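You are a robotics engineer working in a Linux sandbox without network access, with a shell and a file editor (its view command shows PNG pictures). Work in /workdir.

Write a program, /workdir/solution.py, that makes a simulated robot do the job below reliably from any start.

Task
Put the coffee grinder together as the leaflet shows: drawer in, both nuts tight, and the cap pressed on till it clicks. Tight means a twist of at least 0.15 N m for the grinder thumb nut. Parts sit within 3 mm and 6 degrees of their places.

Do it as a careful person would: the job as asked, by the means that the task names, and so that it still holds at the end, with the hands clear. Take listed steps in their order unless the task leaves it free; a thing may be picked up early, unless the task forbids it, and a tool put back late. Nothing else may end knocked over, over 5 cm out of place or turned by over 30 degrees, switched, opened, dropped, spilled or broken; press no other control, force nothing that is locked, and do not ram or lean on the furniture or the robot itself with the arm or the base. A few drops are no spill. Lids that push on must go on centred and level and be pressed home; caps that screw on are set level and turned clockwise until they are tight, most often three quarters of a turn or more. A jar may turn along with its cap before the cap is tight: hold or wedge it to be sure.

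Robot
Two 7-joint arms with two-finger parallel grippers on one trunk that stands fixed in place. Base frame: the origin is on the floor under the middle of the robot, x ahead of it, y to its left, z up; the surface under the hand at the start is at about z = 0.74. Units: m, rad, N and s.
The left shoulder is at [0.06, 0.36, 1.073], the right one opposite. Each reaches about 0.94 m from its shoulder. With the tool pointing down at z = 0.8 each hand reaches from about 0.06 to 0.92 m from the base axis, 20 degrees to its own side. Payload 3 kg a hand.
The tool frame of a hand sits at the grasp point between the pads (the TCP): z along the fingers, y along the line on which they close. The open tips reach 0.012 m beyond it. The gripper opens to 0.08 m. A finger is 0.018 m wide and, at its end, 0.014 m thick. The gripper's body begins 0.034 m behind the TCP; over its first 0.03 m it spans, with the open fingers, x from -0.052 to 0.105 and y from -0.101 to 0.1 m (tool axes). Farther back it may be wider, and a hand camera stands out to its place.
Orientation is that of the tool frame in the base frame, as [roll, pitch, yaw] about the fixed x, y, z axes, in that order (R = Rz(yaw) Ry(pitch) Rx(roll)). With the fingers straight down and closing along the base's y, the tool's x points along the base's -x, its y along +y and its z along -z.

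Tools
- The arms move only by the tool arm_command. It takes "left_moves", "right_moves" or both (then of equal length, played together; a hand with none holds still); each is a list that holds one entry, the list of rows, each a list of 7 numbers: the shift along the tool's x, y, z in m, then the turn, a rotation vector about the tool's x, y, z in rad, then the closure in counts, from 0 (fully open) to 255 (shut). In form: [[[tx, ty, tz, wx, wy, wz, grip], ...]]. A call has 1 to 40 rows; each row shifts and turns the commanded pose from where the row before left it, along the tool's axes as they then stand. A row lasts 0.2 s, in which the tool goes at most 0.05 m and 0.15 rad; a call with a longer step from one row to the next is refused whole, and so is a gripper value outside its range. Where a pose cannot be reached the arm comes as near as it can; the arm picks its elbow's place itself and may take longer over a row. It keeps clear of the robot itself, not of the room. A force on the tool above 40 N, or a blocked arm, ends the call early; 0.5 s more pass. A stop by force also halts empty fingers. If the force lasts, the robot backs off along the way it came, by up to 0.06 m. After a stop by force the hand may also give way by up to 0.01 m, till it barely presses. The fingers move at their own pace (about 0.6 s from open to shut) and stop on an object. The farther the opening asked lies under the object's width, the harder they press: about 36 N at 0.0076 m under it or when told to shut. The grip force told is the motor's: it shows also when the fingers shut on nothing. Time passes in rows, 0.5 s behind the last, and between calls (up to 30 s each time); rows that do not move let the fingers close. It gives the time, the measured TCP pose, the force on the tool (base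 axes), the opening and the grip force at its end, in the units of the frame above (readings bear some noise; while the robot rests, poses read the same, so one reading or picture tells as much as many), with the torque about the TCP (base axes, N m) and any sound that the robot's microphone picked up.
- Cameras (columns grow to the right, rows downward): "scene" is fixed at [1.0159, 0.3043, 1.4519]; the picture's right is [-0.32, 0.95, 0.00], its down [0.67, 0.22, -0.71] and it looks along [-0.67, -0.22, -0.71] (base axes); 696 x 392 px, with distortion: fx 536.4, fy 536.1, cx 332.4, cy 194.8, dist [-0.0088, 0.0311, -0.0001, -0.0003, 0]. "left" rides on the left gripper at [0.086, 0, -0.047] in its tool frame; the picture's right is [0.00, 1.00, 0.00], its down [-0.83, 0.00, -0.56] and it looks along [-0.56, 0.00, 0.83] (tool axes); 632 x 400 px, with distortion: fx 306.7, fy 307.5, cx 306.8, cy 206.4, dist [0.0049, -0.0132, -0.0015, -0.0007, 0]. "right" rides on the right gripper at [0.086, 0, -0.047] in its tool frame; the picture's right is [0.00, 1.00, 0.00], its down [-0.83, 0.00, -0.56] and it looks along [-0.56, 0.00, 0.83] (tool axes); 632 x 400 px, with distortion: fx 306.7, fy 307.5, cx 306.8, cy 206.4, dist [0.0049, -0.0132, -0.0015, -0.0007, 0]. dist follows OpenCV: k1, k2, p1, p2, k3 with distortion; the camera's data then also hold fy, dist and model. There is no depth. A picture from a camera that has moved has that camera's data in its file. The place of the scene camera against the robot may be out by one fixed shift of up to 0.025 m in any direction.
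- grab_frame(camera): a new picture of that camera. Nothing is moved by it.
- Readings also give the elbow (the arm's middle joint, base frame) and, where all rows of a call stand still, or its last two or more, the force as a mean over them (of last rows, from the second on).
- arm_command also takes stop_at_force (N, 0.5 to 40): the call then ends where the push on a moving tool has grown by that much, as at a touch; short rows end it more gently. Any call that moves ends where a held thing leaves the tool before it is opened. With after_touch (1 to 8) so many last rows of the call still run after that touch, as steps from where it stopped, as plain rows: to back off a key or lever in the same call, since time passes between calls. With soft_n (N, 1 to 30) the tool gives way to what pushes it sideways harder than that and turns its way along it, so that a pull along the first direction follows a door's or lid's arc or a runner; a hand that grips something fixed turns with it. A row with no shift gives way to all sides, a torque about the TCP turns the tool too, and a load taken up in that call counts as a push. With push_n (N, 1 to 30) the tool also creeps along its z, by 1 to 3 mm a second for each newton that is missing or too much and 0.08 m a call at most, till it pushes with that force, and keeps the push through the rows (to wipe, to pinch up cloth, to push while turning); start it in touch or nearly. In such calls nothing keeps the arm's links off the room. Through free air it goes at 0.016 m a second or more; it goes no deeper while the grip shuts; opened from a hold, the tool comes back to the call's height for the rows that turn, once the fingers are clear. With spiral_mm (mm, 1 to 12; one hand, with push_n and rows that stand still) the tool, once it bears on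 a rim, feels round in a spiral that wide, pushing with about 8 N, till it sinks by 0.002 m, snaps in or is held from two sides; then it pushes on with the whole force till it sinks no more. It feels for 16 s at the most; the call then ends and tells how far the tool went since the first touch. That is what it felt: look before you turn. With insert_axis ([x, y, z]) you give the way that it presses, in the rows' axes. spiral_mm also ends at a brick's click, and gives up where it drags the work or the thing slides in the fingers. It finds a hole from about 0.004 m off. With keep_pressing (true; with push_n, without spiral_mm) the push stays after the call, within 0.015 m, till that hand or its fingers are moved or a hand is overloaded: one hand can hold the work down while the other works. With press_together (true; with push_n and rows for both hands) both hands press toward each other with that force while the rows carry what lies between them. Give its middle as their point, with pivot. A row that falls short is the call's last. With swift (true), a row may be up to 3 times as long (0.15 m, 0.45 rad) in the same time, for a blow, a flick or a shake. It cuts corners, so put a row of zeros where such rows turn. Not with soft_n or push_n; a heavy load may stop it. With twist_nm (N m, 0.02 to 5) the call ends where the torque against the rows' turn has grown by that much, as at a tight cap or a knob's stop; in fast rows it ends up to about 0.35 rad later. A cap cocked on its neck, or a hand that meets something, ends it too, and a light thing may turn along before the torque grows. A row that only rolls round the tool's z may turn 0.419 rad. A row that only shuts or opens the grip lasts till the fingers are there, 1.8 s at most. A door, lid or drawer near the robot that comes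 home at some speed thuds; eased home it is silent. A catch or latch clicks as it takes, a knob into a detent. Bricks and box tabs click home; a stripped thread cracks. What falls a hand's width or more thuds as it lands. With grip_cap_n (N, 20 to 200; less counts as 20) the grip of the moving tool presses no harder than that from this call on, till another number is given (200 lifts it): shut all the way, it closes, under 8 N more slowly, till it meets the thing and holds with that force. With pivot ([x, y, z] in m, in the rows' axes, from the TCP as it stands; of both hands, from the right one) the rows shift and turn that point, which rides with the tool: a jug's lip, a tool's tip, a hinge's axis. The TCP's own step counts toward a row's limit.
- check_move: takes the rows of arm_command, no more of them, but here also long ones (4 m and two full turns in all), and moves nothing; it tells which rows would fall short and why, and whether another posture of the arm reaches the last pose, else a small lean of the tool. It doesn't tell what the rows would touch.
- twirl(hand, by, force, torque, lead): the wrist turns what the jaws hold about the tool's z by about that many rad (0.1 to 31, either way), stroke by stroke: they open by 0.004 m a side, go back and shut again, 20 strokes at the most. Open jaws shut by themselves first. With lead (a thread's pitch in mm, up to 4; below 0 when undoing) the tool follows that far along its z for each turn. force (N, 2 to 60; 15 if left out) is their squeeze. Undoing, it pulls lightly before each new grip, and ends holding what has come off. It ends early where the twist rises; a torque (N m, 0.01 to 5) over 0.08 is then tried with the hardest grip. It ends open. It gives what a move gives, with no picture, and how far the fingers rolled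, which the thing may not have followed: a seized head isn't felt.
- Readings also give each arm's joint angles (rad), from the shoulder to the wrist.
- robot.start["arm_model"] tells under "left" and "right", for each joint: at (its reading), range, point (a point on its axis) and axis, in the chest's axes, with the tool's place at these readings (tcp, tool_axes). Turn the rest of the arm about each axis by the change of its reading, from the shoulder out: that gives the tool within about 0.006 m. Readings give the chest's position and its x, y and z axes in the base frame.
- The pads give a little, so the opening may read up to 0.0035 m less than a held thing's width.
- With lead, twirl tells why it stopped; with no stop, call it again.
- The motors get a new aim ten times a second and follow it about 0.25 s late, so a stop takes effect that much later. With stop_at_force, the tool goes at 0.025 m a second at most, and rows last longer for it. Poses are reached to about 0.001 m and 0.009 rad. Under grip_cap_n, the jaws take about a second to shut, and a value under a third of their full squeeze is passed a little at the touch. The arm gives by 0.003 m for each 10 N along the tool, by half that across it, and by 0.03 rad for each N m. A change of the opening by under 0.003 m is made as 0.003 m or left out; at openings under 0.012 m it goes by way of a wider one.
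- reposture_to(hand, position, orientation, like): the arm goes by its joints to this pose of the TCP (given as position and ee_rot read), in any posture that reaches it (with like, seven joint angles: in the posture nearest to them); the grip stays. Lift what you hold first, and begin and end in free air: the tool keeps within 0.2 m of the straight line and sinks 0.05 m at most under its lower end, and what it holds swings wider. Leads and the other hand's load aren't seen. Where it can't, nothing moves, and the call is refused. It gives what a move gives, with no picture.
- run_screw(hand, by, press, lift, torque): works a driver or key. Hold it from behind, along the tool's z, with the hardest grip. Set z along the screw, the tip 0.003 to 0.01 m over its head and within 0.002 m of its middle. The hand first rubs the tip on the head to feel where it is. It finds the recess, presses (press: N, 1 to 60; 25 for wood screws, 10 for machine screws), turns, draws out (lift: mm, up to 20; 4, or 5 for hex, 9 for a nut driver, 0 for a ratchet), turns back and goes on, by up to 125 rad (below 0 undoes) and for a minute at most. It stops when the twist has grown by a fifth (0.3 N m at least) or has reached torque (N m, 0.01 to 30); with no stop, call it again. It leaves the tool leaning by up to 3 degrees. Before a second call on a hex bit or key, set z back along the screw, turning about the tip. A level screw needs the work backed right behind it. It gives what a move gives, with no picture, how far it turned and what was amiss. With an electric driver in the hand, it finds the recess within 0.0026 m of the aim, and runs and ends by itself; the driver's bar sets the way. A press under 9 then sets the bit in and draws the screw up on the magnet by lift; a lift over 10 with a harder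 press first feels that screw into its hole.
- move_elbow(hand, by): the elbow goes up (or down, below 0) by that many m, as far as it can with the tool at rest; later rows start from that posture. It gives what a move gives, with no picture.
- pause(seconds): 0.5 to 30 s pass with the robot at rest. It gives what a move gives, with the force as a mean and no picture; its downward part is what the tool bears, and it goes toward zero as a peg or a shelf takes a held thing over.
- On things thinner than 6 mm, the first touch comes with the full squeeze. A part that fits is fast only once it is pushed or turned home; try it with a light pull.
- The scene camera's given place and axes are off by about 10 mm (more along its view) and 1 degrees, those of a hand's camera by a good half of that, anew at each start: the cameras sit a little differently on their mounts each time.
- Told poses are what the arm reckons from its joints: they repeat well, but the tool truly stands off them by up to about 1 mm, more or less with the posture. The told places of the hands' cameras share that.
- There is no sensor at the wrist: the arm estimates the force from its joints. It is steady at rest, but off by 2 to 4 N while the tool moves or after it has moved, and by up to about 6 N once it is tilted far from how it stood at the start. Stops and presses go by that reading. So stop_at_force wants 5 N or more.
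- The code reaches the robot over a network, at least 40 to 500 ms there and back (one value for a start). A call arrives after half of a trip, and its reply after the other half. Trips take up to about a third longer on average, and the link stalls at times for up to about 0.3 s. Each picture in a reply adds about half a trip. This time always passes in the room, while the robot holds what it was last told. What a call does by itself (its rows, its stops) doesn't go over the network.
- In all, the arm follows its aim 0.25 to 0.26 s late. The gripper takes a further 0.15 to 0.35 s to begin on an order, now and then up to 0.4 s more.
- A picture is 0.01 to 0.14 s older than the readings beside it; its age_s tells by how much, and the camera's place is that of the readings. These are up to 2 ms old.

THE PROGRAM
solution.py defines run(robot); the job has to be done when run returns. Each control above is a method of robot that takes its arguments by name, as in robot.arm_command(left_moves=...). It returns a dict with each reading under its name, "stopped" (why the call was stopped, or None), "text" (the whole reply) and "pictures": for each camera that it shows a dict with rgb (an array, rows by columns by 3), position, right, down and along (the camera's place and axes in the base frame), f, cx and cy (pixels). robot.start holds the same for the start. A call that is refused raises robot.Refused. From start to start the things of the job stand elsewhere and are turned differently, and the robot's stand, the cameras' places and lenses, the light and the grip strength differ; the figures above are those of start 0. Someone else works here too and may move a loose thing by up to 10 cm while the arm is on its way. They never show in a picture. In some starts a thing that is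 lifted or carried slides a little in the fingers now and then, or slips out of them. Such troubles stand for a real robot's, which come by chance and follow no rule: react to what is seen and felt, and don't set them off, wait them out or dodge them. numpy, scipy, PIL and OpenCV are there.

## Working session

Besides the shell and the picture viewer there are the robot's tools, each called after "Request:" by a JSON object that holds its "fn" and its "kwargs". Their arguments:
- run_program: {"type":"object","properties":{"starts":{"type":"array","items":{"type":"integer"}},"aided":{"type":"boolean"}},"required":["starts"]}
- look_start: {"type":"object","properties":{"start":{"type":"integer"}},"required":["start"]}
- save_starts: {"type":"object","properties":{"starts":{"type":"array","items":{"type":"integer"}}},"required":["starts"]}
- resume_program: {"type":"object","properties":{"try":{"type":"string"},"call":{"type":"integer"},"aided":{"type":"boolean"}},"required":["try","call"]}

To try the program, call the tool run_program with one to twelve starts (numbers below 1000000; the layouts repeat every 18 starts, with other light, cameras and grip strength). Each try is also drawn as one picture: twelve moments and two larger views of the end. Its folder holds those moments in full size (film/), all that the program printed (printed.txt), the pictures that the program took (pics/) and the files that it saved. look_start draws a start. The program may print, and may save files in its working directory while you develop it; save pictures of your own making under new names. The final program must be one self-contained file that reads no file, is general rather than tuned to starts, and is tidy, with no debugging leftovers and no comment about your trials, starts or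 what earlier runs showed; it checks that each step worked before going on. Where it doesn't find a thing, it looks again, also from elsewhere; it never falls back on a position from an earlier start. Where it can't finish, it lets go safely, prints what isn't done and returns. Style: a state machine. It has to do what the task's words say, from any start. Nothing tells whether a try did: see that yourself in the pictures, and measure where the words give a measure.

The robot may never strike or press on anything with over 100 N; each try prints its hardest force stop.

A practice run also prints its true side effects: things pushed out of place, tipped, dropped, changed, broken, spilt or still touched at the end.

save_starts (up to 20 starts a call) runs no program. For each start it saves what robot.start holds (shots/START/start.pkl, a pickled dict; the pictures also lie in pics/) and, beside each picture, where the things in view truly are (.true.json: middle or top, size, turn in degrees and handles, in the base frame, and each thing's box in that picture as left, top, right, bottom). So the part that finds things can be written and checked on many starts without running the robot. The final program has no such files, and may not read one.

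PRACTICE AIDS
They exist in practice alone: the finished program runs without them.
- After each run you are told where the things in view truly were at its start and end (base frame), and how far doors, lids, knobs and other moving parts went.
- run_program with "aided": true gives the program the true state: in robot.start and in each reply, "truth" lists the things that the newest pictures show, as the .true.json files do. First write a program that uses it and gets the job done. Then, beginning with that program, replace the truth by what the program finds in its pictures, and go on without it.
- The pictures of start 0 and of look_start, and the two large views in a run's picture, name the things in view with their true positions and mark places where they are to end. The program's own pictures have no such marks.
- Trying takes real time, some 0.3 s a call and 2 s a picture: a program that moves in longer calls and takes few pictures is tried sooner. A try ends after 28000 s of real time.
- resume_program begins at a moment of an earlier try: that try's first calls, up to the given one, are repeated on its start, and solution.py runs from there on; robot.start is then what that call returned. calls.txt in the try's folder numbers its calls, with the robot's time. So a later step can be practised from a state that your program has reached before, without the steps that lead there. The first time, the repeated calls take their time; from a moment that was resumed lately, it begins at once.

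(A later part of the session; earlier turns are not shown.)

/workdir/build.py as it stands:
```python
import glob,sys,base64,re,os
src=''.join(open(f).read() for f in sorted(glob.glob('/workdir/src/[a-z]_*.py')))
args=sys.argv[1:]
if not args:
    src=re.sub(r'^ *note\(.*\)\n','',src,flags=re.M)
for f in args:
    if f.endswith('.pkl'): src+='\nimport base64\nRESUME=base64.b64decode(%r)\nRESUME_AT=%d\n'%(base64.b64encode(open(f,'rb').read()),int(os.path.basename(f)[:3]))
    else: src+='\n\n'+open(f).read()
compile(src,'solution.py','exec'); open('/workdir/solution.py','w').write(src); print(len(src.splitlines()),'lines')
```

```bash
cd /workdir; cat src/g_job.py
```

```text
# ---------------------------------------------------------------------------------------------
# The job
# ---------------------------------------------------------------------------------------------

# Survey pictures: the camera's x and y (m), the tool's heading and tilt (degrees).
SURVEY = {
    'right': ((0.30, -0.24, 0, 20), (0.45, 0.05, -50, 15), (0.55, -0.05, 90, 15),
              (0.76, -0.12, 150, 10)),
    'left': ((0.42, 0.2, -90, 15), (0.42, -0.12, -90, 20), (0.66, 0.14, -90, 15),
             (0.70, 0.0, -150, 10), (0.59, 0.02, 0, 10), (0.36, -0.15, 10, 15),
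             (0.33, 0.08, 0, 20)),
}
SURVEY_HEIGHT = TABLE + 0.31
IN_HAND = leeway((0.6, 0.4, 0.15), (0.1, 0.5, 0.1))
# Ways in which a part may have slid in the fingers: down (mm), and round between them (degrees).
SLIDES = ((2.5, 0), (5, 0), (8, 0), (11, 0), (14, 0), (17, 0), (20, 0),
          (0, 6), (0, -6), (0, 12), (0, -12), (3, 8), (3, -8))
# Some can also turn about another of their own axes there (degrees).
SWIVELS = {'crank': (0, 0, 5), 'bridge': (4, 0, 0)}
ON_SEAT = leeway((0.4, 0.4, 2), (1, 1.5, 3))
IN_SLOT = leeway((0.4, 3, 0.3), (0.2, 0.2, 0.5))
AS_GUIDE = leeway((1, 1, 0.15), (0.6, 0.6, 2))
TOUCH = 6               # N
SHOVE = 20              # N
CAP_PRESS = 34          # N
TIGHT = 0.15            # N m
PITCH = 1 * MM
THREAD = 5.95 * MM      # a nut runs down this far before it begins to bear
TWIST_STEP = 0.18       # rad
TWISTS = 8              # the wrist's torque is noisy, and is taken as a mean over so many steps
CORNER = 0.15 * MM      # the jaws part by more than this as they slip over a corner of the knurl
PATIENCE = 12           # mishaps borne in one step
NOT_HOME = 'it is not home yet'


def fit_in_hand(part, view, scenery, swivel):
    """Fits a held part to the view, trying the ways in which it may have slid if it matches ill."""
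    pads, start = view.tool @ pose_of((0, 0, PAD_MIDDLE * MM)), part.pose
    refine([part], [view], scenery, IN_HAND, (1.5, 1, 0.7), pads)
    fits = [(merit(part, [view], scenery), part.pose)]
    doubt = leeway((0.6, 0.4, 1), (0.1, 2, 0.1) + 0.6 * swivel)
    slides = itertools.product(((0, 0), *SLIDES), (0, 1, -1) if swivel.any() else (0,))
    for (sunk, swung), side in slides if fits[0][0] < 0.85 else ():
        swing = pads @ pose_of(turn=(0, np.radians(swung), 0)) @ inverse(pads)
        part.pose = raised(swing @ start @ pose_of(turn=np.radians(side * swivel)), -sunk * MM)
        refine([part], [view], scenery, doubt, (2.5, 1.5, 1, 0.7), pads)
        turned = norm(turn_of(inverse(start) @ part.pose))
        fits.append((merit(part, [view], scenery) - 0.06 - 0.7 * turned, part.pose))
    _, part.pose = best_of(fits)


class Worker:
    """What the states of the job share: the work in hand, and ways of moving and looking."""

    def __init__(self, robot):
        self.arms = [Arm(robot, 'left'), Arm(robot, 'right')]
        self.arm = None         # the arm at work; the other one is parked
        self.scene = None
        self.plan = None
        self.hold = None        # the pose of the held part in the tool frame

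    @property
    def done(self):
        return self.scene.fitted if self.scene else []

    @property
    def step(self):
        return STEPS[min(len(self.done), len(STEPS) - 1)]

    @property
    def kind(self):
        return kind_of(self.plan.name)

    @property
    def part(self):
        return self.scene.things[self.plan.name]

    # -- moving -------------------------------------------------------------------------------

    def unhindered(self, stopped):
        if stopped:
            raise Trouble(f'the move was stopped: {stopped}')

    def go(self, poses):
        """A move that nothing should get in the way of."""
        self.unhindered(self.arm.follow(poses))

    def by_readiness(self):
        return sorted(self.arms, key=lambda arm: arm is not self.arm)

    def use(self, arm):
        """Parks the other arm and makes this one the arm at work."""
        if arm is not self.arm:
            if self.arm is not None:
                self.park()
            self.arm = arm

    def park(self):
        self.travel(tool_pose((0.35, self.arm.side * 0.62, 1.2), self.arm.side * 0.6))

    def travel(self, goal):
        """Takes the tool up, over everything on the way, and down to the goal."""
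        arm = self.arm
        arm.raise_elbow()
        start = arm.aim
        ends = arm.porches(np.array([start, goal]))
        if not np.allclose(ends[1], goal):
            next(other for other in self.arms if other is not arm).square_shoulder()
        way = np.array([ends[0], *arm.swing(*ends)])
        floors = np.full(len(way), SURVEY_HEIGHT)
        if self.scene is not None:
            points, held = np.vstack([HAND_CLOUD, finger_cloud(FULL_GAP), finger_cloud(0.03)]), []
            if self.hold is not None:
                points = np.vstack([points, place(self.hold, self.part.shape.cloud)])
                held = [self.plan.name]
            points = carried(way, points)
            lacking = self.scene.relief(*held).under(points, 12 * MM) + 0.02 - points[..., 2]
            floors = way[:, 2, 3] + lacking.max(1)
        way[:, 2, 3] = np.linspace(*np.maximum(ends[:, 2, 3], floors.max()), len(way))
        way = arm.within_reach(way, maximum_filter1d(floors, 3))
        step = 0.015 if self.hold is not None and self.kind == 'case' else 0.045
        stages = [start, way[0], *way, way[-1], goal]
        self.go([p for a, b in zip(stages, stages[1:]) for p in straight(a, b, step, 3.2 * step)])

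    def feel(self, goal, step=4 * MM, force=TOUCH):
        """Moves to the goal till it touches something; returns how far short of it it ends."""
        arm = self.arm
        way = unit(goal[:3, 3] - arm.aim[:3, 3])
        offset = arm.aim[:3, 3] - arm.tool[:3, 3]
        arm.follow(straight(arm.aim, goal, step), stop_at_force=force)
        note('feel', (goal[:3, 3] - offset - arm.tool[:3, 3]) @ way, arm.reading['stopped'], arm)
        return (goal[:3, 3] - offset - arm.tool[:3, 3]) @ way

    def rise(self, height):
        return self.feel(raised(self.arm.aim, height), 5 * MM, 8)

    def height(self):
        """How high the held part's foot is above the case's (mm)."""
        return ((self.arm.tool @ self.hold)[2, 3] - self.scene.case.position[2]) / MM

    def enter(self, goal, mouth, guide):
        """Takes the held part down to the goal, past the mouth of its guide. If it stands on the
        rim, it is pushed a little harder, and then feels for the hole in a spiral."""
        arm, scene = self.arm, self.scene
        for force in (TOUCH, 1.5 * TOUCH):
            self.feel(goal, 1.5 * MM, force)
            note('entered', self.height())
            if self.height() < mouth - 2.5:
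                return
        down = [float(value) for value in -arm.aim[2, :3]]
        arm.follow([arm.aim] * 2, push_n=7, spiral_mm=3, insert_axis=down)
        arm.aim = arm.tool
        note('grope', self.height())
        if self.height() > mouth - 2.5:
            raise Trouble(f'the {self.kind} does not go on to its guide')
        dragged = (arm.tool @ self.hold - self.seat(guide))[:3, 3] * [1, 1, 0]
        if norm(dragged) > 2 * MM and not scene.track('case', [arm.look()]):
            scene.move('case', shifted(scene.case.pose, dragged))
        self.take_aim()

    def holds_part(self):
        return -4.5 * MM < self.arm.gap - self.plan.grip.width * MM < 2 * MM

    def check_hold(self):
        if not self.holds_part():
            raise Trouble(f'the {self.kind} is not in the fingers')

    def let_go(self, room=8):
        self.arm.set_gap(self.plan.grip.opening(room))
        self.part.pose = self.arm.tool @ self.hold
        self.hold = None

    # -- looking ------------------------------------------------------------------------------

    def look_round(self, arm, attempt):
        """This arm's pictures of the table; each further attempt takes them from elsewhere."""
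        self.use(arm)
        arm.ask_gap(FULL_GAP)
        aside = place(level((0, 0, 0), 2.4 * attempt), np.array([0.025 * bool(attempt), 0, 0]))
        views = []
        for x, y, heading, tilt in SURVEY[arm.name]:
            pose = tool_pose((x, y, SURVEY_HEIGHT) + aside, *np.radians([heading, tilt]))
            self.travel(shifted(pose, -pose[:3, :3] @ CAMERA * [1, 1, 0]))
            views.append(arm.look())
        return views

    def facing(self, point, tool):
        """The tool pose, shifted on the level till the camera sees the point past the load."""
        slope = 0.5
        if self.hold is not None:
            x, _, z = (place(self.hold, self.part.shape.cloud) - CAMERA).T
            slope = np.clip((-x / z).min() / 2, 0.1, slope)
        ray, toward = tool[:3, :3] @ (-slope, 0, 1), point - place(tool, CAMERA)
        return shifted(tool, toward - ray * toward[2] / ray[2])

    def look_at(self, point, height):
        """Pictures of a point from this high above the table, from two sides."""
        headings = np.radians(np.arange(0, 360, 20))
        poses = np.array([self.facing(point, tool_pose((TABLE + height) * UP, heading, 0.25))
                          for heading in headings])
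        relief = self.scene.relief(*([] if self.hold is None else [self.plan.name]))
        costs = arm_costs(self.arm, poses, relief) + hand_costs(poses, (FULL_GAP,), relief, relief)
        views = []
        while len(views) < 2 and np.isfinite(costs.min()):
            self.travel(poses[costs.argmin()])
            views.append(self.arm.look())
            if self.hold is not None:
                views[-1].foreground.append(Body(self.part.shape, views[-1].tool @ self.hold))
            costs[abs(wrap(headings - headings[costs.argmin()])) < 1.5] = np.inf
        if not views:
            raise Trouble('there is no place to look from')
        return views

    def sight(self):
        """Takes a picture, and measures in it how the held part sits in the fingers."""
        self.check_hold()
        view, part, scenery = self.arm.look(), self.part, self.scene.bodies()
        part.pose = view.tool @ self.hold
        fit_in_hand(part, view, scenery, np.array(SWIVELS.get(self.kind, (0, 0, 0))))
        hold = inverse(view.tool) @ part.pose
        note('held', self.plan.name, part, [view], merit(part, [view], scenery), inverse(self.hold) @ hold)
        self.hold = hold
        return view

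    def take_aim(self, guide='case'):
        """Measures the held part, the case and the guide in one picture."""
        scene, views = self.scene, [self.sight()]
        if not scene.track('case', views):
            raise Trouble('the case is not where it was')
        if guide != 'case':
            score, pose = scene.fit(guide, views, scene.things[guide].pose, AS_GUIDE, (2, 1.2, 0.7))
            if score > 0.5:
                scene.move(guide, pose)

    def seat(self, guide='case'):
        """Where the part of this step belongs, lined up with the top of its guide."""
        case = self.scene.case
        seat = level(place(case.pose, self.step.pose[:3, 3]), yaw_of(case.pose))
        if guide != 'case':
            body = self.scene.things[guide]
            seat[:2, 3] = place(body.pose, body.shape.solids[0].corners[:, 1].max() * UP)[:2]
        return seat

    def tool_for(self, pose):
        """The tool pose that brings the held part to this pose."""
        return pose @ self.plan.put_turn @ inverse(self.hold)

    def find_on_seat(self, views):
        """Fits this step's part at its seat or short of it; False if the views don't show it."""
        scene, step = self.scene, self.step
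        self.part.pose = scene.case.pose @ step.resting
        if not scene.track('case', views):
            raise Trouble('the case is not where it was')
        way, doubt, most = (UP, ON_SEAT, 18) if step.mouths else (np.array([0, -1, 0]), IN_SLOT, 60)
        fits = []
        for short in range(0, most, 3):
            pose = scene.case.pose @ shifted(step.resting, short * MM * way)
            score, pose = scene.fit(step.name, views, pose, doubt, (2.5, 1.5, 0.8))
            fits.append((score - 0.005 * min(short, 15), pose))
        score, self.part.pose = best_of(fits)
        return score > CONVINCING

    def seated(self):
        """Whether this step's part was last seen as near to its place as it has to be."""
        off = inverse(self.scene.case.pose @ self.step.resting) @ self.part.pose
        note('check', self.step.name, '', off)
        turn = np.degrees(turn_of(off))
        return (norm(off[:3, 3]) < 2.8 * MM and norm(turn[:2]) < 6
                and (abs(turn[2]) < 4 or not self.part.shape.period))


class Job(Worker):
    """The state machine. Each state is a method that returns the next state, or None at the end.

    survey -> choose, which leads on to one of
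        pick -> slide_in -> push_drawer -> check -> choose          (the drawer)
        pick -> insert -> check -> choose                           (parts that are laid on)
        pick -> insert -> run_down -> tighten -> check -> choose    (the nuts)
        pick -> insert -> press_cap -> check -> choose              (the cap)
        pick -> set_down -> choose, or shove_case -> survey         (to make room)
        point_crank -> finish                                       (once all parts are fitted)
    A part that is not home goes from check to amend. Any other mishap leads to recover, and too
    many in one step to give_up.
    """

    def __init__(self, robot):
        super().__init__(robot)
        self.state = self.survey
        self.origin = None      # where the held part was taken from
        self.goal = None        # where it is to stand on the table, if it is not bound for its seat
        self.retries = 0        # how often it was offered to its seat in vain
        self.agenda = None      # moves on the table that come first; None till they are planned
        self.on_seat = False    # this step's part was let go at its seat
        self.fast = False       # and, if a nut or the cap, has come tight or clicked
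        self.slack = 0.0        # how far a nut has yet to run down
        self.idle_twists = []   # what the wrist reads there while nothing resists it
        self.mishaps = []       # of this step

    def run(self):
        while self.state is not None:
            note('state', self.state.__name__, self)
            try:
                self.state = self.state()
            except FAULTS as fault:
                note('fault', fault)
                self.state = self.setback(str(fault), self.recover)

    def setback(self, reason, remedy):
        """Tells of a mishap, and returns the state that deals with it as long as patience lasts."""
        print(f'{self.step.name}: {reason}')
        self.mishaps.append(reason)
        return remedy if len(self.mishaps) <= PATIENCE else self.give_up

    def survey(self):
        """Looks over the whole table with both hands' cameras."""
< truncated lines 318-438 >
... @ self.plan.put_turn
        if part.pose[2, 2] < 0.9:       # it had fallen, and has been tipped back
            pose = part.pose @ part.shape.lie
            part.shape, part.pose = SHAPES[self.kind], level((*pose[:2, 3], TABLE), yaw_of(pose))
        self.go([raised(self.arm.aim, HOVER)])
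        if not self.scene.find_near(self.plan.name, [self.arm.look()], 0.03):
            raise Trouble(f'the {self.kind} is not where it was set down')
        return self.survey if self.retries else self.choose

    def slide_in(self):
        """Slides the drawer into the case, as far as the fingers can hold it."""
        def drawer_at(out, lift=DRAWER_LIFT):
            return self.tool_for(self.seat() @ pose_of((0, -out, lift)))

        plate = place(self.scene.case.pose, PLATE_TOP * MM * UP)
        self.travel(self.facing(plate, drawer_at(0, 0.16)))
        self.take_aim()
        self.travel(drawer_at(DRAWER_OUT, 0.03))
        if self.feel(drawer_at(DRAWER_OUT), 5 * MM) > 2 * MM:
            raise Trouble('the drawer met something before the case')
        self.sight()
        self.feel(drawer_at(DRAWER_OUT - 3 * MM))
        if self.feel(drawer_at(drawer_stop(self.plan.grasp))) > 3 * MM:
            self.feel(drawer_at(DRAWER_OUT))
            raise Trouble('the drawer does not go into the case')
        self.let_go()
        self.on_seat = True
        self.go([raised(self.arm.aim, HOVER)])
        return self.push_drawer

    def push_drawer(self):
        """Pushes the drawer home by its knob, with shut fingers."""
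        seat = self.seat()
        out = -place(inverse(seat), self.part.position)[1]
        cost, arm, push = plan_push(seat, out, self.scene.relief('drawer'), self.by_readiness())
        if not np.isfinite(cost):
            raise Trouble('there is no room to push the drawer')

        def fingers_at(out, height=0.0):
            return seat @ pose_of((0, -out, height)) @ push

        self.use(arm)
        arm.ask_gap(0)
        self.travel(fingers_at(out + PUSH_ROOM, HOVER))
        if self.feel(fingers_at(out + PUSH_ROOM), 5 * MM) > 5 * MM:
            raise Trouble('the fingers met something before the drawer')
        self.feel(fingers_at(4 * MM))
        self.feel(fingers_at(-2 * MM), 1 * MM, 5)
        self.go([fingers_at(0.015), fingers_at(0.015, HOVER)])
        arm.set_gap(FULL_GAP)
        return self.check

    def insert(self):
        """Lowers the held part over or into each of its guides, and on to its seat."""
        step, scene = self.step, self.scene

        def part_at(height):
            return self.tool_for(raised(self.seat(guide), (height - step.seat[2]) * MM))

        mouth, guide = step.mouths[0]
        self.arm.heard = ''
        tallest = max(scene.things[name].cloud[:, 2].max() for name in ['case', *self.done])
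        self.travel(part_at(max(mouth + 30, (tallest - TABLE) / MM + 12)))
        self.take_aim(guide)
        end = step.seat[2] + self.plan.drop / MM
        for mouth, guide in step.mouths:
            if self.height() < mouth - 3:
                continue
            if self.feel(part_at(mouth + 5), 5 * MM) > 2 * MM:
                raise Trouble(f'the {self.kind} met something above its seat')
            self.take_aim('case' if guide == 'spindle' else guide)
            self.feel(part_at(mouth + 1.5), 2 * MM)
            self.enter(part_at(max(mouth - 6, end)), mouth, guide)
        if self.kind not in ('nut', 'cap'):
            self.feel(raised(self.arm.aim, (end - self.height()) * MM))
            if self.height() > end + 2:
                raise Trouble(f'the {self.kind} sticks above its seat')
        if self.kind == 'bridge':   # its play is taken up against the crank's pull on the spindle
            self.feel(shifted(self.arm.aim, -3 * MM * scene.case.pose[:3, 0]), 1 * MM)
        self.check_hold()
        self.let_go(6.5)
        self.on_seat = True
        if self.kind == 'nut':
            self.slack, self.idle_twists = THREAD, []
            return self.run_down
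        if self.rise(0.03) > 0.01:
            raise Trouble(f'the fingers do not come clear of the {self.kind}')
        return self.press_cap if self.kind == 'cap' else self.check

    def press_cap(self):
        """Presses the cap home with shut fingers, listening for its click."""
        arm, relief = self.arm, self.scene.relief()
        top = place(self.part.pose, 16 * MM * UP) + 12 * MM * UP
        tools = np.array([tool_pose(top, heading) for heading in np.radians(np.arange(0, 360, 15))])
        tool = tools[(arm_costs(arm, tools, relief) + hand_costs(
            raised(tools, 2 * MM), (0,), relief, relief)).argmin()]
        self.travel(raised(tool, 0.02))
        arm.set_gap(0)
        self.feel(raised(tool, -4 * MM), 2 * MM)
        self.feel(raised(arm.aim, -0.024), 1.5 * MM, CAP_PRESS)
        self.fast = 'snap' in arm.heard or 'click' in arm.heard
        note('pressed', self.fast, arm.heard)
        self.go([raised(arm.tool, 0.03)])
        arm.set_gap(GRIPS['cap'].opening(14))
        return self.check

    def wrist_round(self):
        """Tool poses on the seated nut, in clockwise order, through which the wrist can roll."""
        arm, point = self.arm, place(self.seat(), 16 * MM * UP)
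        bearing = arm.polar(tool_pose(point))[0]
        rolls = np.arange(*arm.limits[6] + [0.4, -0.4], TWIST_STEP)[::-arm.side]
        tools = np.array([tool_pose(point, bearing + arm.side * roll) for roll in rolls])
        relief = self.scene.relief('case', self.plan.name, *self.done)
        costs = arm_costs(arm, tools, relief) + hand_costs(tools, (0.04,), relief, relief)
        runs = np.flatnonzero(np.diff(np.r_[0, np.isfinite(costs), 0])).reshape(-1, 2)
        if not len(runs) or np.diff(runs).max() < 3:
            raise Trouble('there is no room to turn the nut')
        return tools[slice(*runs[np.diff(runs).argmax()])]

    def regrip(self, tool, gap):
        """Lets go of the nut and rolls back to this pose; the next move takes it at this gap."""
        arm = self.arm
        arm.ask_gap(GRIPS['nut'].opening(6.5))
        if norm(arm.tool[:3, 3] - tool[:3, 3]) > 6 * MM:
            self.travel(raised(tool, 0.03))
            if self.feel(tool) > 2 * MM:
                raise Trouble('the fingers met something on the way to the nut')
        else:
            self.unhindered(arm.roll(arm.side * (arm.polar(arm.aim)[2] - arm.polar(tool)[2])))
        self.idle_twists.append(arm.read('moment')[2])
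        arm.aim = arm.tool
        self.go([tool])
        arm.ask_gap(gap)

    def run_down(self):
        """Spins the nut down its stud in long strokes, with a grip that slips before it harms."""
        arm, tools = self.arm, self.wrist_round()
        count = int(np.ceil(2 * np.pi * self.slack / PITCH / (TWIST_STEP * (len(tools) - 1))))
        advance = self.slack / max(count, 1)
        for _ in range(count):
            self.regrip(raised(tools[0], self.slack), GRIPS['nut'].opening(-3))
            self.unhindered(arm.roll(2 * np.pi * advance / PITCH, 0.7 * advance))
            self.check_hold()
            self.slack -= advance
            self.idle_twists.append(arm.read('moment')[2])
            note('stroke', arm.tool[:3, 3] * 1e3, arm.read('wrist_force'), arm.read('moment') * 100, arm.read('grip_force'))
        return self.tighten

    def case_turned(self):
        """How far the case has gone round clockwise with the nut since it was last seen."""
        scene, stud, views = self.scene, self.seat(), [self.arm.look()]
        fits = []
        for turn in np.arange(4) * TWIST_STEP / 3:
            pose = stud @ level((0, 0, 0), -turn) @ inverse(self.step.pose)
            score, pose = scene.fit('case', views, pose, STANDING, (2.5, 1.5, 0.8))
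            fits.append((score - 0.3 * turn, pose))
        score, pose = best_of(fits)
        turn = wrap(yaw_of(stud) - yaw_of(pose)) if score > CONVINCING else 0
        if turn > np.radians(2):
            scene.move('case', pose)
        return turn

    def tighten(self):
        """Twists the nut with the hardest grip, a little at a time and with the case in view, till
        the wrist feels it bear, it takes the case along, or the knurl forces the jaws apart."""
        arm, tools = self.arm, self.wrist_round()
        count = min(TWISTS, len(tools) - 1)
        cameras = carried(tools, CAMERA[None])[count // 2:count // 2 - count, 0]
        start = tools[norm(cameras - self.scene.case.position).argmax()]
        twists, corners = [], 0
        while not self.fast and len(twists) < 4 * TWISTS:
            if len(twists) % count == 0:
                self.regrip(start, 0)
            gap = arm.gap
            self.unhindered(arm.roll(TWIST_STEP))
            self.check_hold()
            twists.append(arm.read('moment')[2] - np.mean(self.idle_twists))
            corners += arm.gap > gap + CORNER
            turned = self.case_turned()
            self.fast = (sum(twists[-TWISTS:]) > TWISTS * TIGHT or turned > np.radians(2)
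                         or corners >= 3)
            note('twist', round(twists[-1], 2), round(np.degrees(turned), 1), corners, round(arm.gap * 1e3, 1), arm.read('grip_force'))
        arm.ask_gap(GRIPS['nut'].opening(14))
        self.go([arm.aim])
        self.rise(0.03)
        return self.check

    def check(self):
        """Makes sure by sight that this step's part sits where it belongs."""
        scene, step, views = self.scene, self.step, [self.arm.look()]
        if not (self.find_on_seat(views) and self.seated()):
            views += self.look_at(place(self.seat(), self.part.shape.middle), 0.24)
            if not self.find_on_seat(views):
                self.on_seat = False
                scene.strays.add(step.name)
                raise Trouble('it is not at its seat')
        unproven = self.kind in ('nut', 'cap') and not self.fast
        if not self.seated() or unproven and self.mishaps.count(NOT_HOME) < 2:
            return self.setback(NOT_HOME, self.amend)
        if unproven:
            print(f'{step.name}: it sits at its seat, but gave no sign of being fast')
        self.part.pose = scene.case.pose @ step.resting
        scene.fitted.append(step.name)
        self.mishaps, self.on_seat = [], False
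        for arm in self.arms:
            arm.shunned.clear()
        return self.choose

    def amend(self):
        """Goes at a part again that is at its seat but not home."""
        above = self.part.position[2] - self.seat()[2, 3]
        self.slack, self.fast = np.clip(above - PITCH, max(self.slack, 0), THREAD), False
        ways = {'drawer': self.push_drawer, 'nut': self.run_down, 'cap': self.press_cap}
        return ways.get(self.kind, self.choose)

    def crank_turn(self):
        """Measures by sight how far the crank is turned from where the leaflet has it."""
        scene, views, fits = self.scene, [self.arm.look()], []
        if not scene.track('case', views):
            raise Trouble('the case is not where it was')
        for turn in np.radians(np.arange(-20, 21, 5)):
            pose = scene.case.pose @ level((0, 0, 0), turn) @ CRANK.resting
            fits.append(scene.fit('crank', views, pose, ON_SEAT, (4, 2.5, 1.5, 0.8)))
        score, pose = best_of(fits)
        if score < CONVINCING:
            raise Trouble('the crank is not seen on the spindle')
        note('check', 'crank turn', score, inverse(scene.case.pose @ CRANK.resting) @ pose)
        return yaw_of(inverse(scene.case.pose) @ pose)

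    def point_crank(self):
        """Makes the crank point as in the leaflet, by closing the fingers on its knob's place."""
        scene = self.scene
        cost, arm, grasp = plan_knob(scene.case.pose @ CRANK.resting, scene, self.by_readiness())
        if not np.isfinite(cost):
            print('The parts are fitted, but the turn of the crank could not be checked.')
            return self.finish
        self.use(arm)
        arm.ask_gap(FULL_GAP)
        self.travel(raised(scene.case.pose @ CRANK.resting @ grasp, HOVER))
        for _ in range(3):
            turn = abs(self.crank_turn())
            if turn < np.radians(2):
                return self.finish
            arm.set_gap(KNOB.opening(10 + 140 * turn))
            if self.feel(scene.case.pose @ CRANK.resting @ grasp, 5 * MM) > 2 * MM:
                raise Trouble("the fingers met something on the way to the crank's knob")
            for room in spread(10 + 140 * turn, 0.5, 4.5)[1:]:
                arm.set_gap(KNOB.opening(room))
            arm.set_gap(KNOB.opening(10))
            self.rise(HOVER)
        raise Trouble('the crank does not point as in the leaflet')

    def get_clear(self):
        """Lifts the hand straight up, with the part if it is still held and comes along."""
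        if self.hold is not None and not self.holds_part():
            self.let_go(14)
            self.on_seat = self.goal is None and norm((self.part.pose - self.seat())[:2, 3]) < 0.04
            self.scene.strays.add(self.plan.name)
        elif self.hold is None and self.on_seat and self.holds_part():
            self.arm.set_gap(self.plan.grip.opening(8))
        if self.rise(0.05) > 0.02 and self.hold is not None:
            self.let_go()
            self.on_seat = self.goal is None
            self.rise(0.05)

    def recover(self):
        """Gets clear after a mishap and looks again before going on."""
        self.arm.shunned.append(self.arm.tool)
        self.get_clear()
        if self.hold is None and not self.on_seat:
            return self.survey
        if self.goal is not None:
            self.goal, self.plan.put_turn, self.retries = self.origin, np.eye(4), 1
            return self.set_down
        before = self.scene.case.pose
        found = self.scene.find_near('case', self.look_at(self.scene.case.middle, 0.33), 0.11)
        if self.hold is None:
            self.on_seat = found
            return self.check if found else self.survey
        self.retries += 1
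        if not found or self.retries > 2 or norm(self.scene.case.position - before[:3, 3]) > 0.01:
            self.goal, self.plan.put_turn = self.origin, np.eye(4)
        return self.delivery()

    def give_up(self):
        """Puts back what is held, takes the hands clear and tells what is left undone."""
        left = [step.name for step in STEPS[len(self.done):]] or ['the turn of the crank']
        print('Not done:', ', '.join(left))
        with contextlib.suppress(*FAULTS):
            self.get_clear()
            if self.hold is not None:
                self.goal, self.plan.put_turn = self.origin, np.eye(4)
                self.set_down()
        if self.hold is not None:
            with contextlib.suppress(*FAULTS):
                self.feel(raised(self.arm.aim, TABLE - self.arm.aim[2, 3]), 5 * MM)
                self.let_go()
        return self.finish

    def finish(self):
        with contextlib.suppress(*FAULTS):
            self.park()


def run(robot):
    Job(robot).run()
```

```bash
cd /workdir; sed -n 80,200p x_log.py; cat lg; cat fin.py; nproc; free -g
```

```text
            sc = j.scene = Scene.__new__(Scene); sc.things = {n: Body(SHAPES[kind_of(n)], p) for n, p in d['things'].items()}; sc.fitted = d['fitted']; sc.strays = d.get('strays', set())
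            for n, i in d.get('lies', {}).items(): sc.things[n].shape = FALLEN[i]
            sc.leaflet = Body(Shape([Box(None, both(210), (-1, 0), (0, 306))], 2 * np.pi), d['leaflet']); sc.table = cv2.imdecode(d['table'], -1); sc.ground = Relief((TABLE + cv2.imdecode(d['ground'], -1) / 1e4).astype(np.float32))
            for a, x in zip(j.arms, d['arms']): a.aim, a.closure, a.eye = x['aim'], x['closure'], Eye(**x['eye'])
            j.arm = j.arms[d['arm']]; j.plan = d['plan'] and Plan(**dict(d['plan'], arm=j.arms[d['plan']['arm']], grip=Grip(**d['plan']['grip']))); vars(j).update(d['rest'])
            j.state = getattr(j, d['state']); j.run()
    except Exception:
        traceback.print_exc(); traceback.print_exc(file=_LOG)
    finally:
        _p('END real', round(time.time() - _T0)); _LOG.close(); pickle.dump(_CALLS, open('calls.pkl', 'wb')); pickle.dump(_NOTES, open('notes.pkl', 'wb'))
        for k in range(0, len(_IMS), 30):
            I = _IMS[k:k + 30]; I += [I[0] * 0] * (-len(I) % 6); cv2.imwrite('fits%d.png' % (k // 30), np.vstack([np.hstack(I[i:i + 6]) for i in range(0, len(I), 6)]))
#!/bin/bash
# compact log: one line per (call, name) for fits
python3 - "$@" <<'P'
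import sys,re
L=open(f'/workdir/runs/{sys.argv[1]}/log.txt').read().splitlines(); lo=int(sys.argv[2]) if len(sys.argv)>2 else 0; hi=int(sys.argv[3]) if len(sys.argv)>3 else 10**6; out=[];last=None
for l in L:
    m=re.match(r'(\d+) ',l); c=int(m.group(1)) if m else lo
    l=re.sub(r'hardest press of base, trunk or arm so far: \d+ N|stops so far: \d+','',l)
    if not lo<=c<=hi or ' search ' in l or l.rstrip().endswith('text:'): continue
    l=re.sub(r' +',' ',l).replace('[ ','[').replace(' ]',']').replace('-0. ','0 ').replace('0. ','0 ').replace('true-mine ','')
    m=re.match(r'(\d+) fit (\D+\d?) (\d\.\d\d)',l)
    if m and last and last[0]==m.group(1,2):
        if float(m.group(3))>last[1]: out[-1]=l; last=(last[0],float(m.group(3)))
        continue
    last=(m.group(1,2),float(m.group(3))) if m else None; out.append(l)
print('\n'.join(x[:190] for x in out))
P
import pickle,sys,numpy as np
np.set_printoptions(precision=1,suppress=True)
for r in sys.argv[1:]:
    C=[c for c in pickle.load(open(f'runs/{r}/calls.pkl','rb')) if c and c[2].get('truth')]
    T=C[-1][2]['truth']; T=T['things'] if isinstance(T,dict) else T
    c=[t for t in T if t['name']=='grinder case'][0]; y=np.radians(c['yaw']); R=np.array([[np.cos(y),np.sin(y),0],[-np.sin(y),np.cos(y),0],[0,0,1]])
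    print(r)
    for t in T:
        p=R@(np.array(t['centre'])-c['centre'])*1e3+[0,2,65.5]
        if abs(p[0])<60 and abs(p[1])<60: print('  ',t['name'],p,'tilt',t.get('tilt'),'dyaw',(t['yaw']-c['yaw']+180)%360-180, {k:v for k,v in t.items() if k not in('name','centre','tilt','yaw','box','boxes')} if '51' in r else '')
2
               total        used        free      shared  buff/cache   available
Mem:               3           0           3           0           0           3
Swap:              0           0           0
```

```bash
cd /workdir; sed -n 316,440p src/g_job.py; python3 build.py x_log.py
```

```text
    def survey(self):
        """Looks over the whole table with both hands' cameras."""
        if self.arm is None:
            for self.arm in self.arms[::-1]:
                self.go([raised(self.arm.aim, max(SURVEY_HEIGHT + 0.03 - self.arm.aim[2, 3], 0))])
        arms = self.arms[::-1] if self.scene is None else self.by_readiness()
        views = [view for arm in arms for view in self.look_round(arm, len(self.mishaps))]
        if self.scene is None:
            self.scene = Scene(views)
        else:
            self.scene.take_stock(views)
        self.agenda = None
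        return self.choose

    def choose(self):
        """Plans the next move: a fallen part set upright, one on the table that makes room, or
        this step's part to its seat."""
        scene, step, arms = self.scene, self.step, self.by_readiness()
        self.plan, self.goal, self.retries, self.on_seat, self.fast = None, None, 0, False, False
        for name in ('case', step.name):
            if name not in scene.things:
                scene.strays.add(name)
                raise Trouble(f'the {name} was not found')
        if len(self.done) == len(STEPS):
            return self.point_crank
        in_order = not scene.fallen and not scene.case.leans
        if self.agenda is None and in_order:
            self.agenda = [] if self.done else plan_workplace(scene, arms)
        foreseen = bool(self.agenda) and in_order
        if foreseen:
            name, self.goal = self.agenda.pop(0)
            self.plan = plan_table_move(name, scene.things, scene.ground, self.goal, arms)
        elif scene.case.leans:
            self.plan, self.goal = plan_unpropping('case', scene, arms)
            self.retries = 1
        else:
            self.plan, self.goal = plan_next(scene, arms)
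            if self.plan is None:
                return self.setback('there is no room to take the part', self.shove_case)
        if self.plan is None:
            raise Trouble('no way was found to make the next move')
        if self.goal is None or foreseen:
            return self.pick
        return self.setback(f'the {self.kind} has to be set right on the table first', self.pick)

    def shove_case(self):
        """Pushes the case a little way off, to make room for the hand."""
        shove = plan_shove(self.scene, self.by_readiness())
        if shove is None:
            raise Trouble('no way was found to make room')
        arm, tool, shift = shove
        back = -SHOVE_ROOM * unit(shift)
        self.use(arm)
        arm.ask_gap(SHOVE_GAP)
        self.travel(raised(shifted(tool, back), HOVER))
        if self.feel(shifted(tool, back), 5 * MM) > 5 * MM:
            raise Trouble('the fingers met something beside the case')
        short = self.feel(shifted(tool, shift), 3 * MM, SHOVE)
        self.scene.move('case', shifted(self.scene.case.pose, shift - short * unit(shift)))
        self.go([shifted(arm.aim, back), raised(shifted(arm.aim, back), HOVER)])
        return self.survey

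    def pick(self):
        """Lines the open fingers up on the part by sight, grips it and lifts it."""
        plan, scene, arm = self.plan, self.scene, self.plan.arm
        self.use(arm)
        before, shape = self.part.pose, self.part.shape

        def standing():
            part = self.part
            if part.shape.period or part.leans:
                return part.settled @ plan.pick_turn
            return level(part.position, yaw_of(before)) @ plan.pick_turn

        arm.ask_gap(plan.grip.opening(14))
        self.travel(raised(standing() @ plan.grasp, HOVER))
        for _ in range(3):
            views, last = [arm.look()], self.part.position
            if not scene.find_near(plan.name, views, 0.03):
                raise Trouble(f'the {self.kind} is not where it was')
            note('shift', (self.part.position - last) * 1e3)
            change = inverse(before) @ self.part.pose
            if (self.part.shape is not shape or norm(change[:3, 3]) > 7 * MM
                    or shape.period and abs(yaw_of(change)) > 0.15):
                self.agenda = None
                return self.setback(f'the {self.kind} lies otherwise than it did', self.choose)
            if norm(self.part.position - last) < 2 * MM:
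                break
        grasp = standing() @ plan.grasp
        clear = self.part.cloud[:, 2].max() + 0.02 - grasp[2, 3]
        self.go([raised(grasp, np.clip(clear, 0.02, HOVER - 0.01))])
        if self.feel(grasp, 5 * MM) > 2 * MM:
            raise Trouble(f'the fingers met something on the way to the {self.kind}')
        views.append(arm.look())
        if not scene.track(plan.name, views):
            raise Trouble(f'the {self.kind} is not between the fingers')
        miss = (inverse(arm.aim) @ standing() @ plan.grasp)[:3, 3]
        note('miss', miss)
        if norm(miss) > 1.5 * MM:
            self.feel(standing() @ plan.grasp)
        arm.set_gap(0)
        self.origin = standing()
        self.hold = inverse(arm.look().tool) @ self.origin
        self.hold[1, 3] = inverse(plan.grasp)[1, 3]
        self.check_hold()
        self.go(straight(arm.aim, raised(arm.aim, 0.02), 0.007))
        return self.delivery()

    def delivery(self):
        if self.goal is not None:
            return self.set_down
        return self.slide_in if self.kind == 'drawer' else self.insert

    def set_down(self):
        """Stands the held thing on the table."""
        self.travel(self.tool_for(raised(self.goal, 0.03)))
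        self.sight()
        if self.feel(self.tool_for(raised(self.goal, 0.004)), 5 * MM) > 8 * MM:
            raise Trouble(f'something is in the way of the {self.kind}')
        self.feel(self.tool_for(raised(self.goal, -0.001)), 2 * MM)
        self.let_go()
        part = self.part
        part.pose = self.goal @ self.plan.put_turn
        if part.pose[2, 2] < 0.9:       # it had fallen, and has been tipped back
            pose = part.pose @ part.shape.lie
2733 lines
```

Request:
{"fn": "run_program", "kwargs": {"starts": [114,117,111,109,115,116], "aided": true}}

```text
start 114: the program ran to its end; ended at 829 s after 398 calls; force stops 0; side effects: none; picture: runs/031_start114/film.png
truly, at the start (base frame, m): grinder case middle [0.361, -0.126, 0.805], turned -98.0 degrees; grounds drawer middle [0.659, -0.035, 0.758], turned 23.0 degrees; grinding ring middle [0.382, -0.006, 0.752], turned 93.0 degrees; grinder spindle middle [0.599, -0.201, 0.798], turned -154.0 degrees; brass hopper middle [0.753, -0.226, 0.758], turned -103.0 degrees; green bridge middle [0.376, -0.24, 0.756], turned -170.0 degrees; black spacer middle [0.533, -0.063, 0.75], turned -164.0 degrees; grinder crank middle [0.521, -0.011, 0.759], turned -1.0 degrees; grinder thumb nut middle [0.516, 0.032, 0.747], turned -96.0 degrees; grinder thumb nut middle [0.255, -0.336, 0.747], turned 10.0 degrees; red dome cap middle [0.574, -0.058, 0.748], turned -96.0 degrees; grinder leaflet middle [0.51, -0.394, 0.873], turned 180.0 degrees; box leaflet middle [0.58, -0.606, 0.873], turned 0.0 degrees; spindle block middle [0.599, -0.201, 0.75], turned -154.0 degrees; bridge rest middle [0.376, -0.24, 0.746], turned -170.0 degrees; enamel clock face middle [0.845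, -0.425, 0.754], turned 180.0 degrees
truly, at the end (base frame, m): grinder case middle [0.333, -0.032, 0.805], turned 23.0 degrees; grounds drawer middle [0.344, -0.06, 0.768], turned 23.0 degrees; grinding ring middle [0.333, -0.035, 0.812], turned 121.0 degrees; grinder spindle middle [0.334, -0.035, 0.853], turned -159.0 degrees; brass hopper middle [0.333, -0.035, 0.83], turned -161.0 degrees; green bridge middle [0.333, -0.035, 0.856], turned -157.0 degrees; black spacer middle [0.334, -0.036, 0.87], turned -109.0 degrees; grinder crank middle [0.369, -0.02, 0.896], turned 23.0 degrees; grinder thumb nut middle [0.287, -0.054, 0.867], turned -151.0 degrees; grinder thumb nut middle [0.379, -0.015, 0.867], turned 171.0 degrees; red dome cap middle [0.335, -0.035, 0.905], turned -115.0 degrees; box leaflet middle [0.58, -0.606, 0.873], turned 0.0 degrees
nut 2: the nut has to be set right on the table first
nut 2: the nut is not where it was
nut 2: the nut has to be set right on the table first

start 117: the program ran to its end; ended at 822 s after 395 calls; force stops 0; side effects: none; picture: runs/031_start117/film.png
truly, at the start (base frame, m): grinder case middle [0.613, 0.029, 0.805], turned -94.0 degrees; grounds drawer middle [0.488, 0.102, 0.758], turned -179.0 degrees; grinding ring middle [0.338, 0.073, 0.752], turned 54.0 degrees; grinder spindle middle [0.729, -0.097, 0.798], turned -171.0 degrees; brass hopper middle [0.862, 0.027, 0.758], turned 37.0 degrees; green bridge middle [0.492, -0.094, 0.756], turned 173.0 degrees; black spacer middle [0.549, 0.182, 0.75], turned 2.0 degrees; grinder crank middle [0.748, 0.056, 0.759], turned 42.0 degrees; grinder thumb nut middle [0.477, -0.034, 0.747], turned 66.0 degrees; grinder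 thumb nut middle [0.776, -0.022, 0.747], turned 98.0 degrees; red dome cap middle [0.706, 0.125, 0.748], turned -135.0 degrees; grinder leaflet middle [0.61, -0.244, 0.873], turned 180.0 degrees; bridge rest middle [0.492, -0.094, 0.746], turned 173.0 degrees; spindle block middle [0.729, -0.097, 0.75], turned -171.0 degrees; box leaflet middle [0.68, -0.456, 0.873], turned 0.0 degrees
truly, at the end (base frame, m): grinder case middle [0.615, 0.028, 0.805], turned -96.0 degrees; grounds drawer middle [0.586, 0.032, 0.768], turned -96.0 degrees; grinding ring middle [0.613, 0.029, 0.812], turned -6.0 degrees; grinder spindle middle [0.613, 0.028, 0.853], turned -161.0 degrees; brass hopper middle [0.612, 0.029, 0.83], turned 179.0 degrees; green bridge middle [0.613, 0.028, 0.856], turned 84.0 degrees; black spacer middle [0.613, 0.027, 0.87], turned -3.0 degrees; grinder crank middle [0.609, -0.011, 0.897], turned -97.0 degrees; grinder thumb nut middle [0.619, 0.078, 0.867], turned -42.0 degrees; grinder thumb nut middle [0.608, -0.021, 0.867], turned -66.0 degrees; red dome cap middle [0.614, 0.026, 0.905], turned 146.0 degrees
drawer: the drawer is not where it was
nut 2: the nut has to be set right on the table first
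nut 2: the move was stopped: stopped in row 29 (right hand): the held thing left the tool; the commanded pose is now the measured one
crank: the crank has to be set right on the table first

start 111: the program ran to its end; ended at 1192 s after 516 calls; force stops 0; side effects: none; picture: runs/031_start111/film.png
truly, at the start (base frame, m): grinder case middle [0.599, -0.109, 0.805], turned -7.0 degrees; grounds drawer middle [0.596, 0.029, 0.758], turned -77.0 degrees; grinding ring middle [0.428, 0.094, 0.752], turned -79.0 degrees; grinder spindle middle [0.768, -0.168, 0.798], turned 179.0 degrees; brass hopper middle [0.782, 0.027, 0.758], turned -172.0 degrees; green bridge middle [0.414, -0.195, 0.756], turned -164.0 degrees; black spacer middle [0.382, -0.056, 0.75], turned 174.0 degrees; grinder crank middle [0.448, -0.094, 0.759], turned 80.0 degrees; grinder thumb nut middle [0.605, -0.212, 0.747], turned -13.0 degrees; grinder thumb nut middle [0.415, 0.016, 0.747], turned -88.0 degrees; red dome cap middle [0.698, -0.03, 0.748], turned -159.0 degrees; grinder leaflet middle [0.61, -0.344, 0.873], turned 180.0 degrees; spindle block middle [0.768, -0.168, 0.75], turned 179.0 degrees; bridge rest middle [0.414, -0.195, 0.746], turned -164.0 degrees; box leaflet middle [0.68, -0.556, 0.873], turned 0.0 degrees
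truly, at the end (base frame, m): grinder case middle [0.552, 0.045, 0.805], turned 83.0 degrees; grounds drawer middle [0.582, 0.042, 0.768], turned 83.0 degrees; grinding ring middle [0.554, 0.044, 0.812], turned -74.0 degrees; grinder spindle middle [0.554, 0.045, 0.853], turned -156.0 degrees; brass hopper middle [0.555, 0.045, 0.83], turned 51.0 degrees; green bridge middle [0.553, 0.044, 0.856], turned 83.0 degrees; black spacer middle [0.554, 0.045, 0.87], turned -173.0 degrees; grinder crank middle [0.557, 0.083, 0.897], turned 85.0 degrees; grinder thumb nut middle [0.548, -0.005, 0.867], turned 138.0 degrees; grinder thumb nut middle [0.56, 0.094, 0.867], turned -148.0 degrees; red dome cap middle [0.554, 0.046, 0.905], turned -63.0 degrees
ring: the ring is not where it was
nut 2: the move was stopped: stopped in row 1 (right hand): the held thing left the tool; the commanded pose is now the measured one
crank: the move was stopped: stopped in row 3 (left hand): the held thing left the tool; the commanded pose is now the measured one
cap: the move was stopped: stopped in row 4 (right hand): the held thing left the tool; the commanded pose is now the measured one
cap: the cap has to be set right on the table first

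start 109: the program ran to its end; ended at 783 s after 372 calls; force stops 0; side effects: none; picture: runs/031_start109/film.png
truly, at the start (base frame, m): grinder case middle [0.559, -0.068, 0.805], turned 178.0 degrees; grounds drawer middle [0.677, 0.148, 0.758], turned 20.0 degrees; grinding ring middle [0.332, 0.097, 0.752], turned 66.0 degrees; grinder spindle middle [0.678, -0.098, 0.798], turned 174.0 degrees; brass hopper middle [0.703, 0.01, 0.758], turned 125.0 degrees; green bridge middle [0.405, -0.097, 0.756], turned 164.0 degrees; black spacer middle [0.349, -0.034, 0.75], turned -101.0 degrees; grinder crank middle [0.478, 0.086, 0.759], turned -2.0 degrees; grinder thumb nut middle [0.41, 0.133, 0.747], turned -128.0 degrees; grinder thumb nut middle [0.59, 0.086, 0.747], turned 25.0 degrees; red dome cap middle [0.448, 0.016, 0.748], turned -6.0 degrees; grinder leaflet middle [0.56, -0.244, 0.873], turned 180.0 degrees; bridge rest middle [0.405, -0.097, 0.746], turned 164.0 degrees; box leaflet middle [0.63, -0.456, 0.873], turned 0.0 degrees; spindle block middle [0.678, -0.098, 0.75], turned 174.0 degrees
truly, at the end (base frame, m): grinder case middle [0.572, -0.041, 0.805], turned -93.0 degrees; grounds drawer middle [0.541, -0.041, 0.768], turned -93.0 degrees; grinding ring middle [0.569, -0.04, 0.812], turned 18.0 degrees; grinder spindle middle [0.571, -0.041, 0.853], turned -170.0 degrees; brass hopper middle [0.569, -0.04, 0.83], turned -41.0 degrees; green bridge middle [0.57, -0.041, 0.856], turned 87.0 degrees; black spacer middle [0.571, -0.042, 0.87], turned -87.0 degrees; grinder crank middle [0.569, -0.081, 0.896], turned -94.0 degrees; grinder thumb nut middle [0.567, -0.091, 0.867], turned -143.0 degrees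; grinder thumb nut middle [0.572, 0.009, 0.867], turned 5.0 degrees; red dome cap middle [0.572, -0.043, 0.905], turned 39.0 degrees

start 115: the program ran to its end; ended at 813 s after 416 calls; force stops 0; side effects: none; picture: runs/031_start115/film.png
truly, at the start (base frame, m): grinder case middle [0.515, -0.103, 0.805], turned -7.0 degrees; grounds drawer middle [0.554, 0.115, 0.758], turned -12.0 degrees; grinding ring middle [0.36, 0.109, 0.752], turned -123.0 degrees; grinder spindle middle [0.643, -0.136, 0.798], turned -174.0 degrees; brass hopper middle [0.665, -0.008, 0.758], turned 107.0 degrees; green bridge middle [0.334, -0.12, 0.756], turned -180.0 degrees; black spacer middle [0.266, 0.018, 0.75], turned 72.0 degrees; grinder crank middle [0.683, 0.094, 0.759], turned -40.0 degrees; grinder thumb nut middle [0.526, 0.014, 0.747], turned -33.0 degrees; grinder thumb nut middle [0.372, -0.037, 0.747], turned -65.0 degrees; red dome cap middle [0.352, 0.031, 0.748], turned -95.0 degrees; grinder leaflet middle [0.513, -0.29, 0.873], turned 179.0 degrees; bridge rest middle [0.334, -0.12, 0.746], turned -180.0 degrees; spindle block middle [0.643, -0.136, 0.75], turned -174.0 degrees; box leaflet middle [0.58, -0.506, 0.873], turned 0.0 degrees
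truly, at the end (base frame, m): grinder case middle [0.541, -0.019, 0.805], turned -172.0 degrees; grounds drawer middle [0.537, 0.011, 0.768], turned -172.0 degrees; grinding ring middle [0.542, -0.018, 0.812], turned -162.0 degrees; grinder spindle middle [0.541, -0.017, 0.852], turned -168.0 degrees; brass hopper middle [0.541, -0.018, 0.83], turned 173.0 degrees; green bridge middle [0.541, -0.018, 0.856], turned -173.0 degrees; black spacer middle [0.542, -0.017, 0.87], turned 49.0 degrees; grinder crank middle [0.503, -0.023, 0.897], turned -171.0 degrees; grinder thumb nut middle [0.59, -0.011, 0.867], turned 85.0 degrees; grinder thumb nut middle [0.491, -0.024, 0.867], turned -56.0 degrees; red dome cap middle [0.54, -0.017, 0.905], turned -107.0 degrees
hopper: the move was stopped: stopped in row 4 (left hand): the held thing left the tool; the commanded pose is now the measured one
hopper: the hopper has to be set right on the table first

start 116: the program ran to its end; ended at 905 s after 347 calls; force stops 0; side effects: none; picture: runs/031_start116/film.png
truly, at the start (base frame, m): grinder case middle [0.5, 0.017, 0.805], turned -173.0 degrees; grounds drawer middle [0.367, 0.209, 0.758], turned -101.0 degrees; grinder spindle middle [0.657, -0.018, 0.798], turned 177.0 degrees; brass hopper middle [0.718, 0.085, 0.758], turned -120.0 degrees; green bridge middle [0.347, -0.055, 0.756], turned -176.0 degrees; black spacer middle [0.402, 0.058, 0.75], turned -178.0 degrees; grinder crank middle [0.317, 0.11, 0.759], turned -34.0 degrees; grinder thumb nut middle [0.355, 0.036, 0.747], turned 4.0 degrees; grinder thumb nut middle [0.636, 0.108, 0.747], turned -113.0 degrees; red dome cap middle [0.511, 0.15, 0.748], turned 132.0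 degrees; grinder leaflet middle [0.517, -0.193, 0.873], turned -179.0 degrees; box leaflet middle [0.58, -0.406, 0.873], turned 0.0 degrees; spindle block middle [0.657, -0.018, 0.75], turned 177.0 degrees; bridge rest middle [0.347, -0.055, 0.746], turned -176.0 degrees; enamel clock face middle [0.845, -0.225, 0.754], turned 180.0 degrees; dial rest middle [0.845, -0.225, 0.746], turned 180.0 degrees
truly, at the end (base frame, m): 
drawer: the drawer is not where it was
nut 2: the move was stopped: stopped in row 3 (right hand): the held thing left the tool; the commanded pose is now the measured one
nut 2: the nut lies otherwise than it did
nut 2: the nut has to be set right on the table first
nut 2: the nut is not where it was
nut 2: the nut lies otherwise than it did
nut 2: the nut has to be set right on the table first
nut 2: the nut is not where it was
nut 2: the nut lies otherwise than it did
nut 2: the nut has to be set right on the table first
nut 2: the nut lies otherwise than it did
nut 2: the nut has to be set right on the table first
nut 2: the nut lies otherwise than it did
nut 2: the nut has to be set right on the table first
Not done: nut 2, spacer, crank, cap
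```

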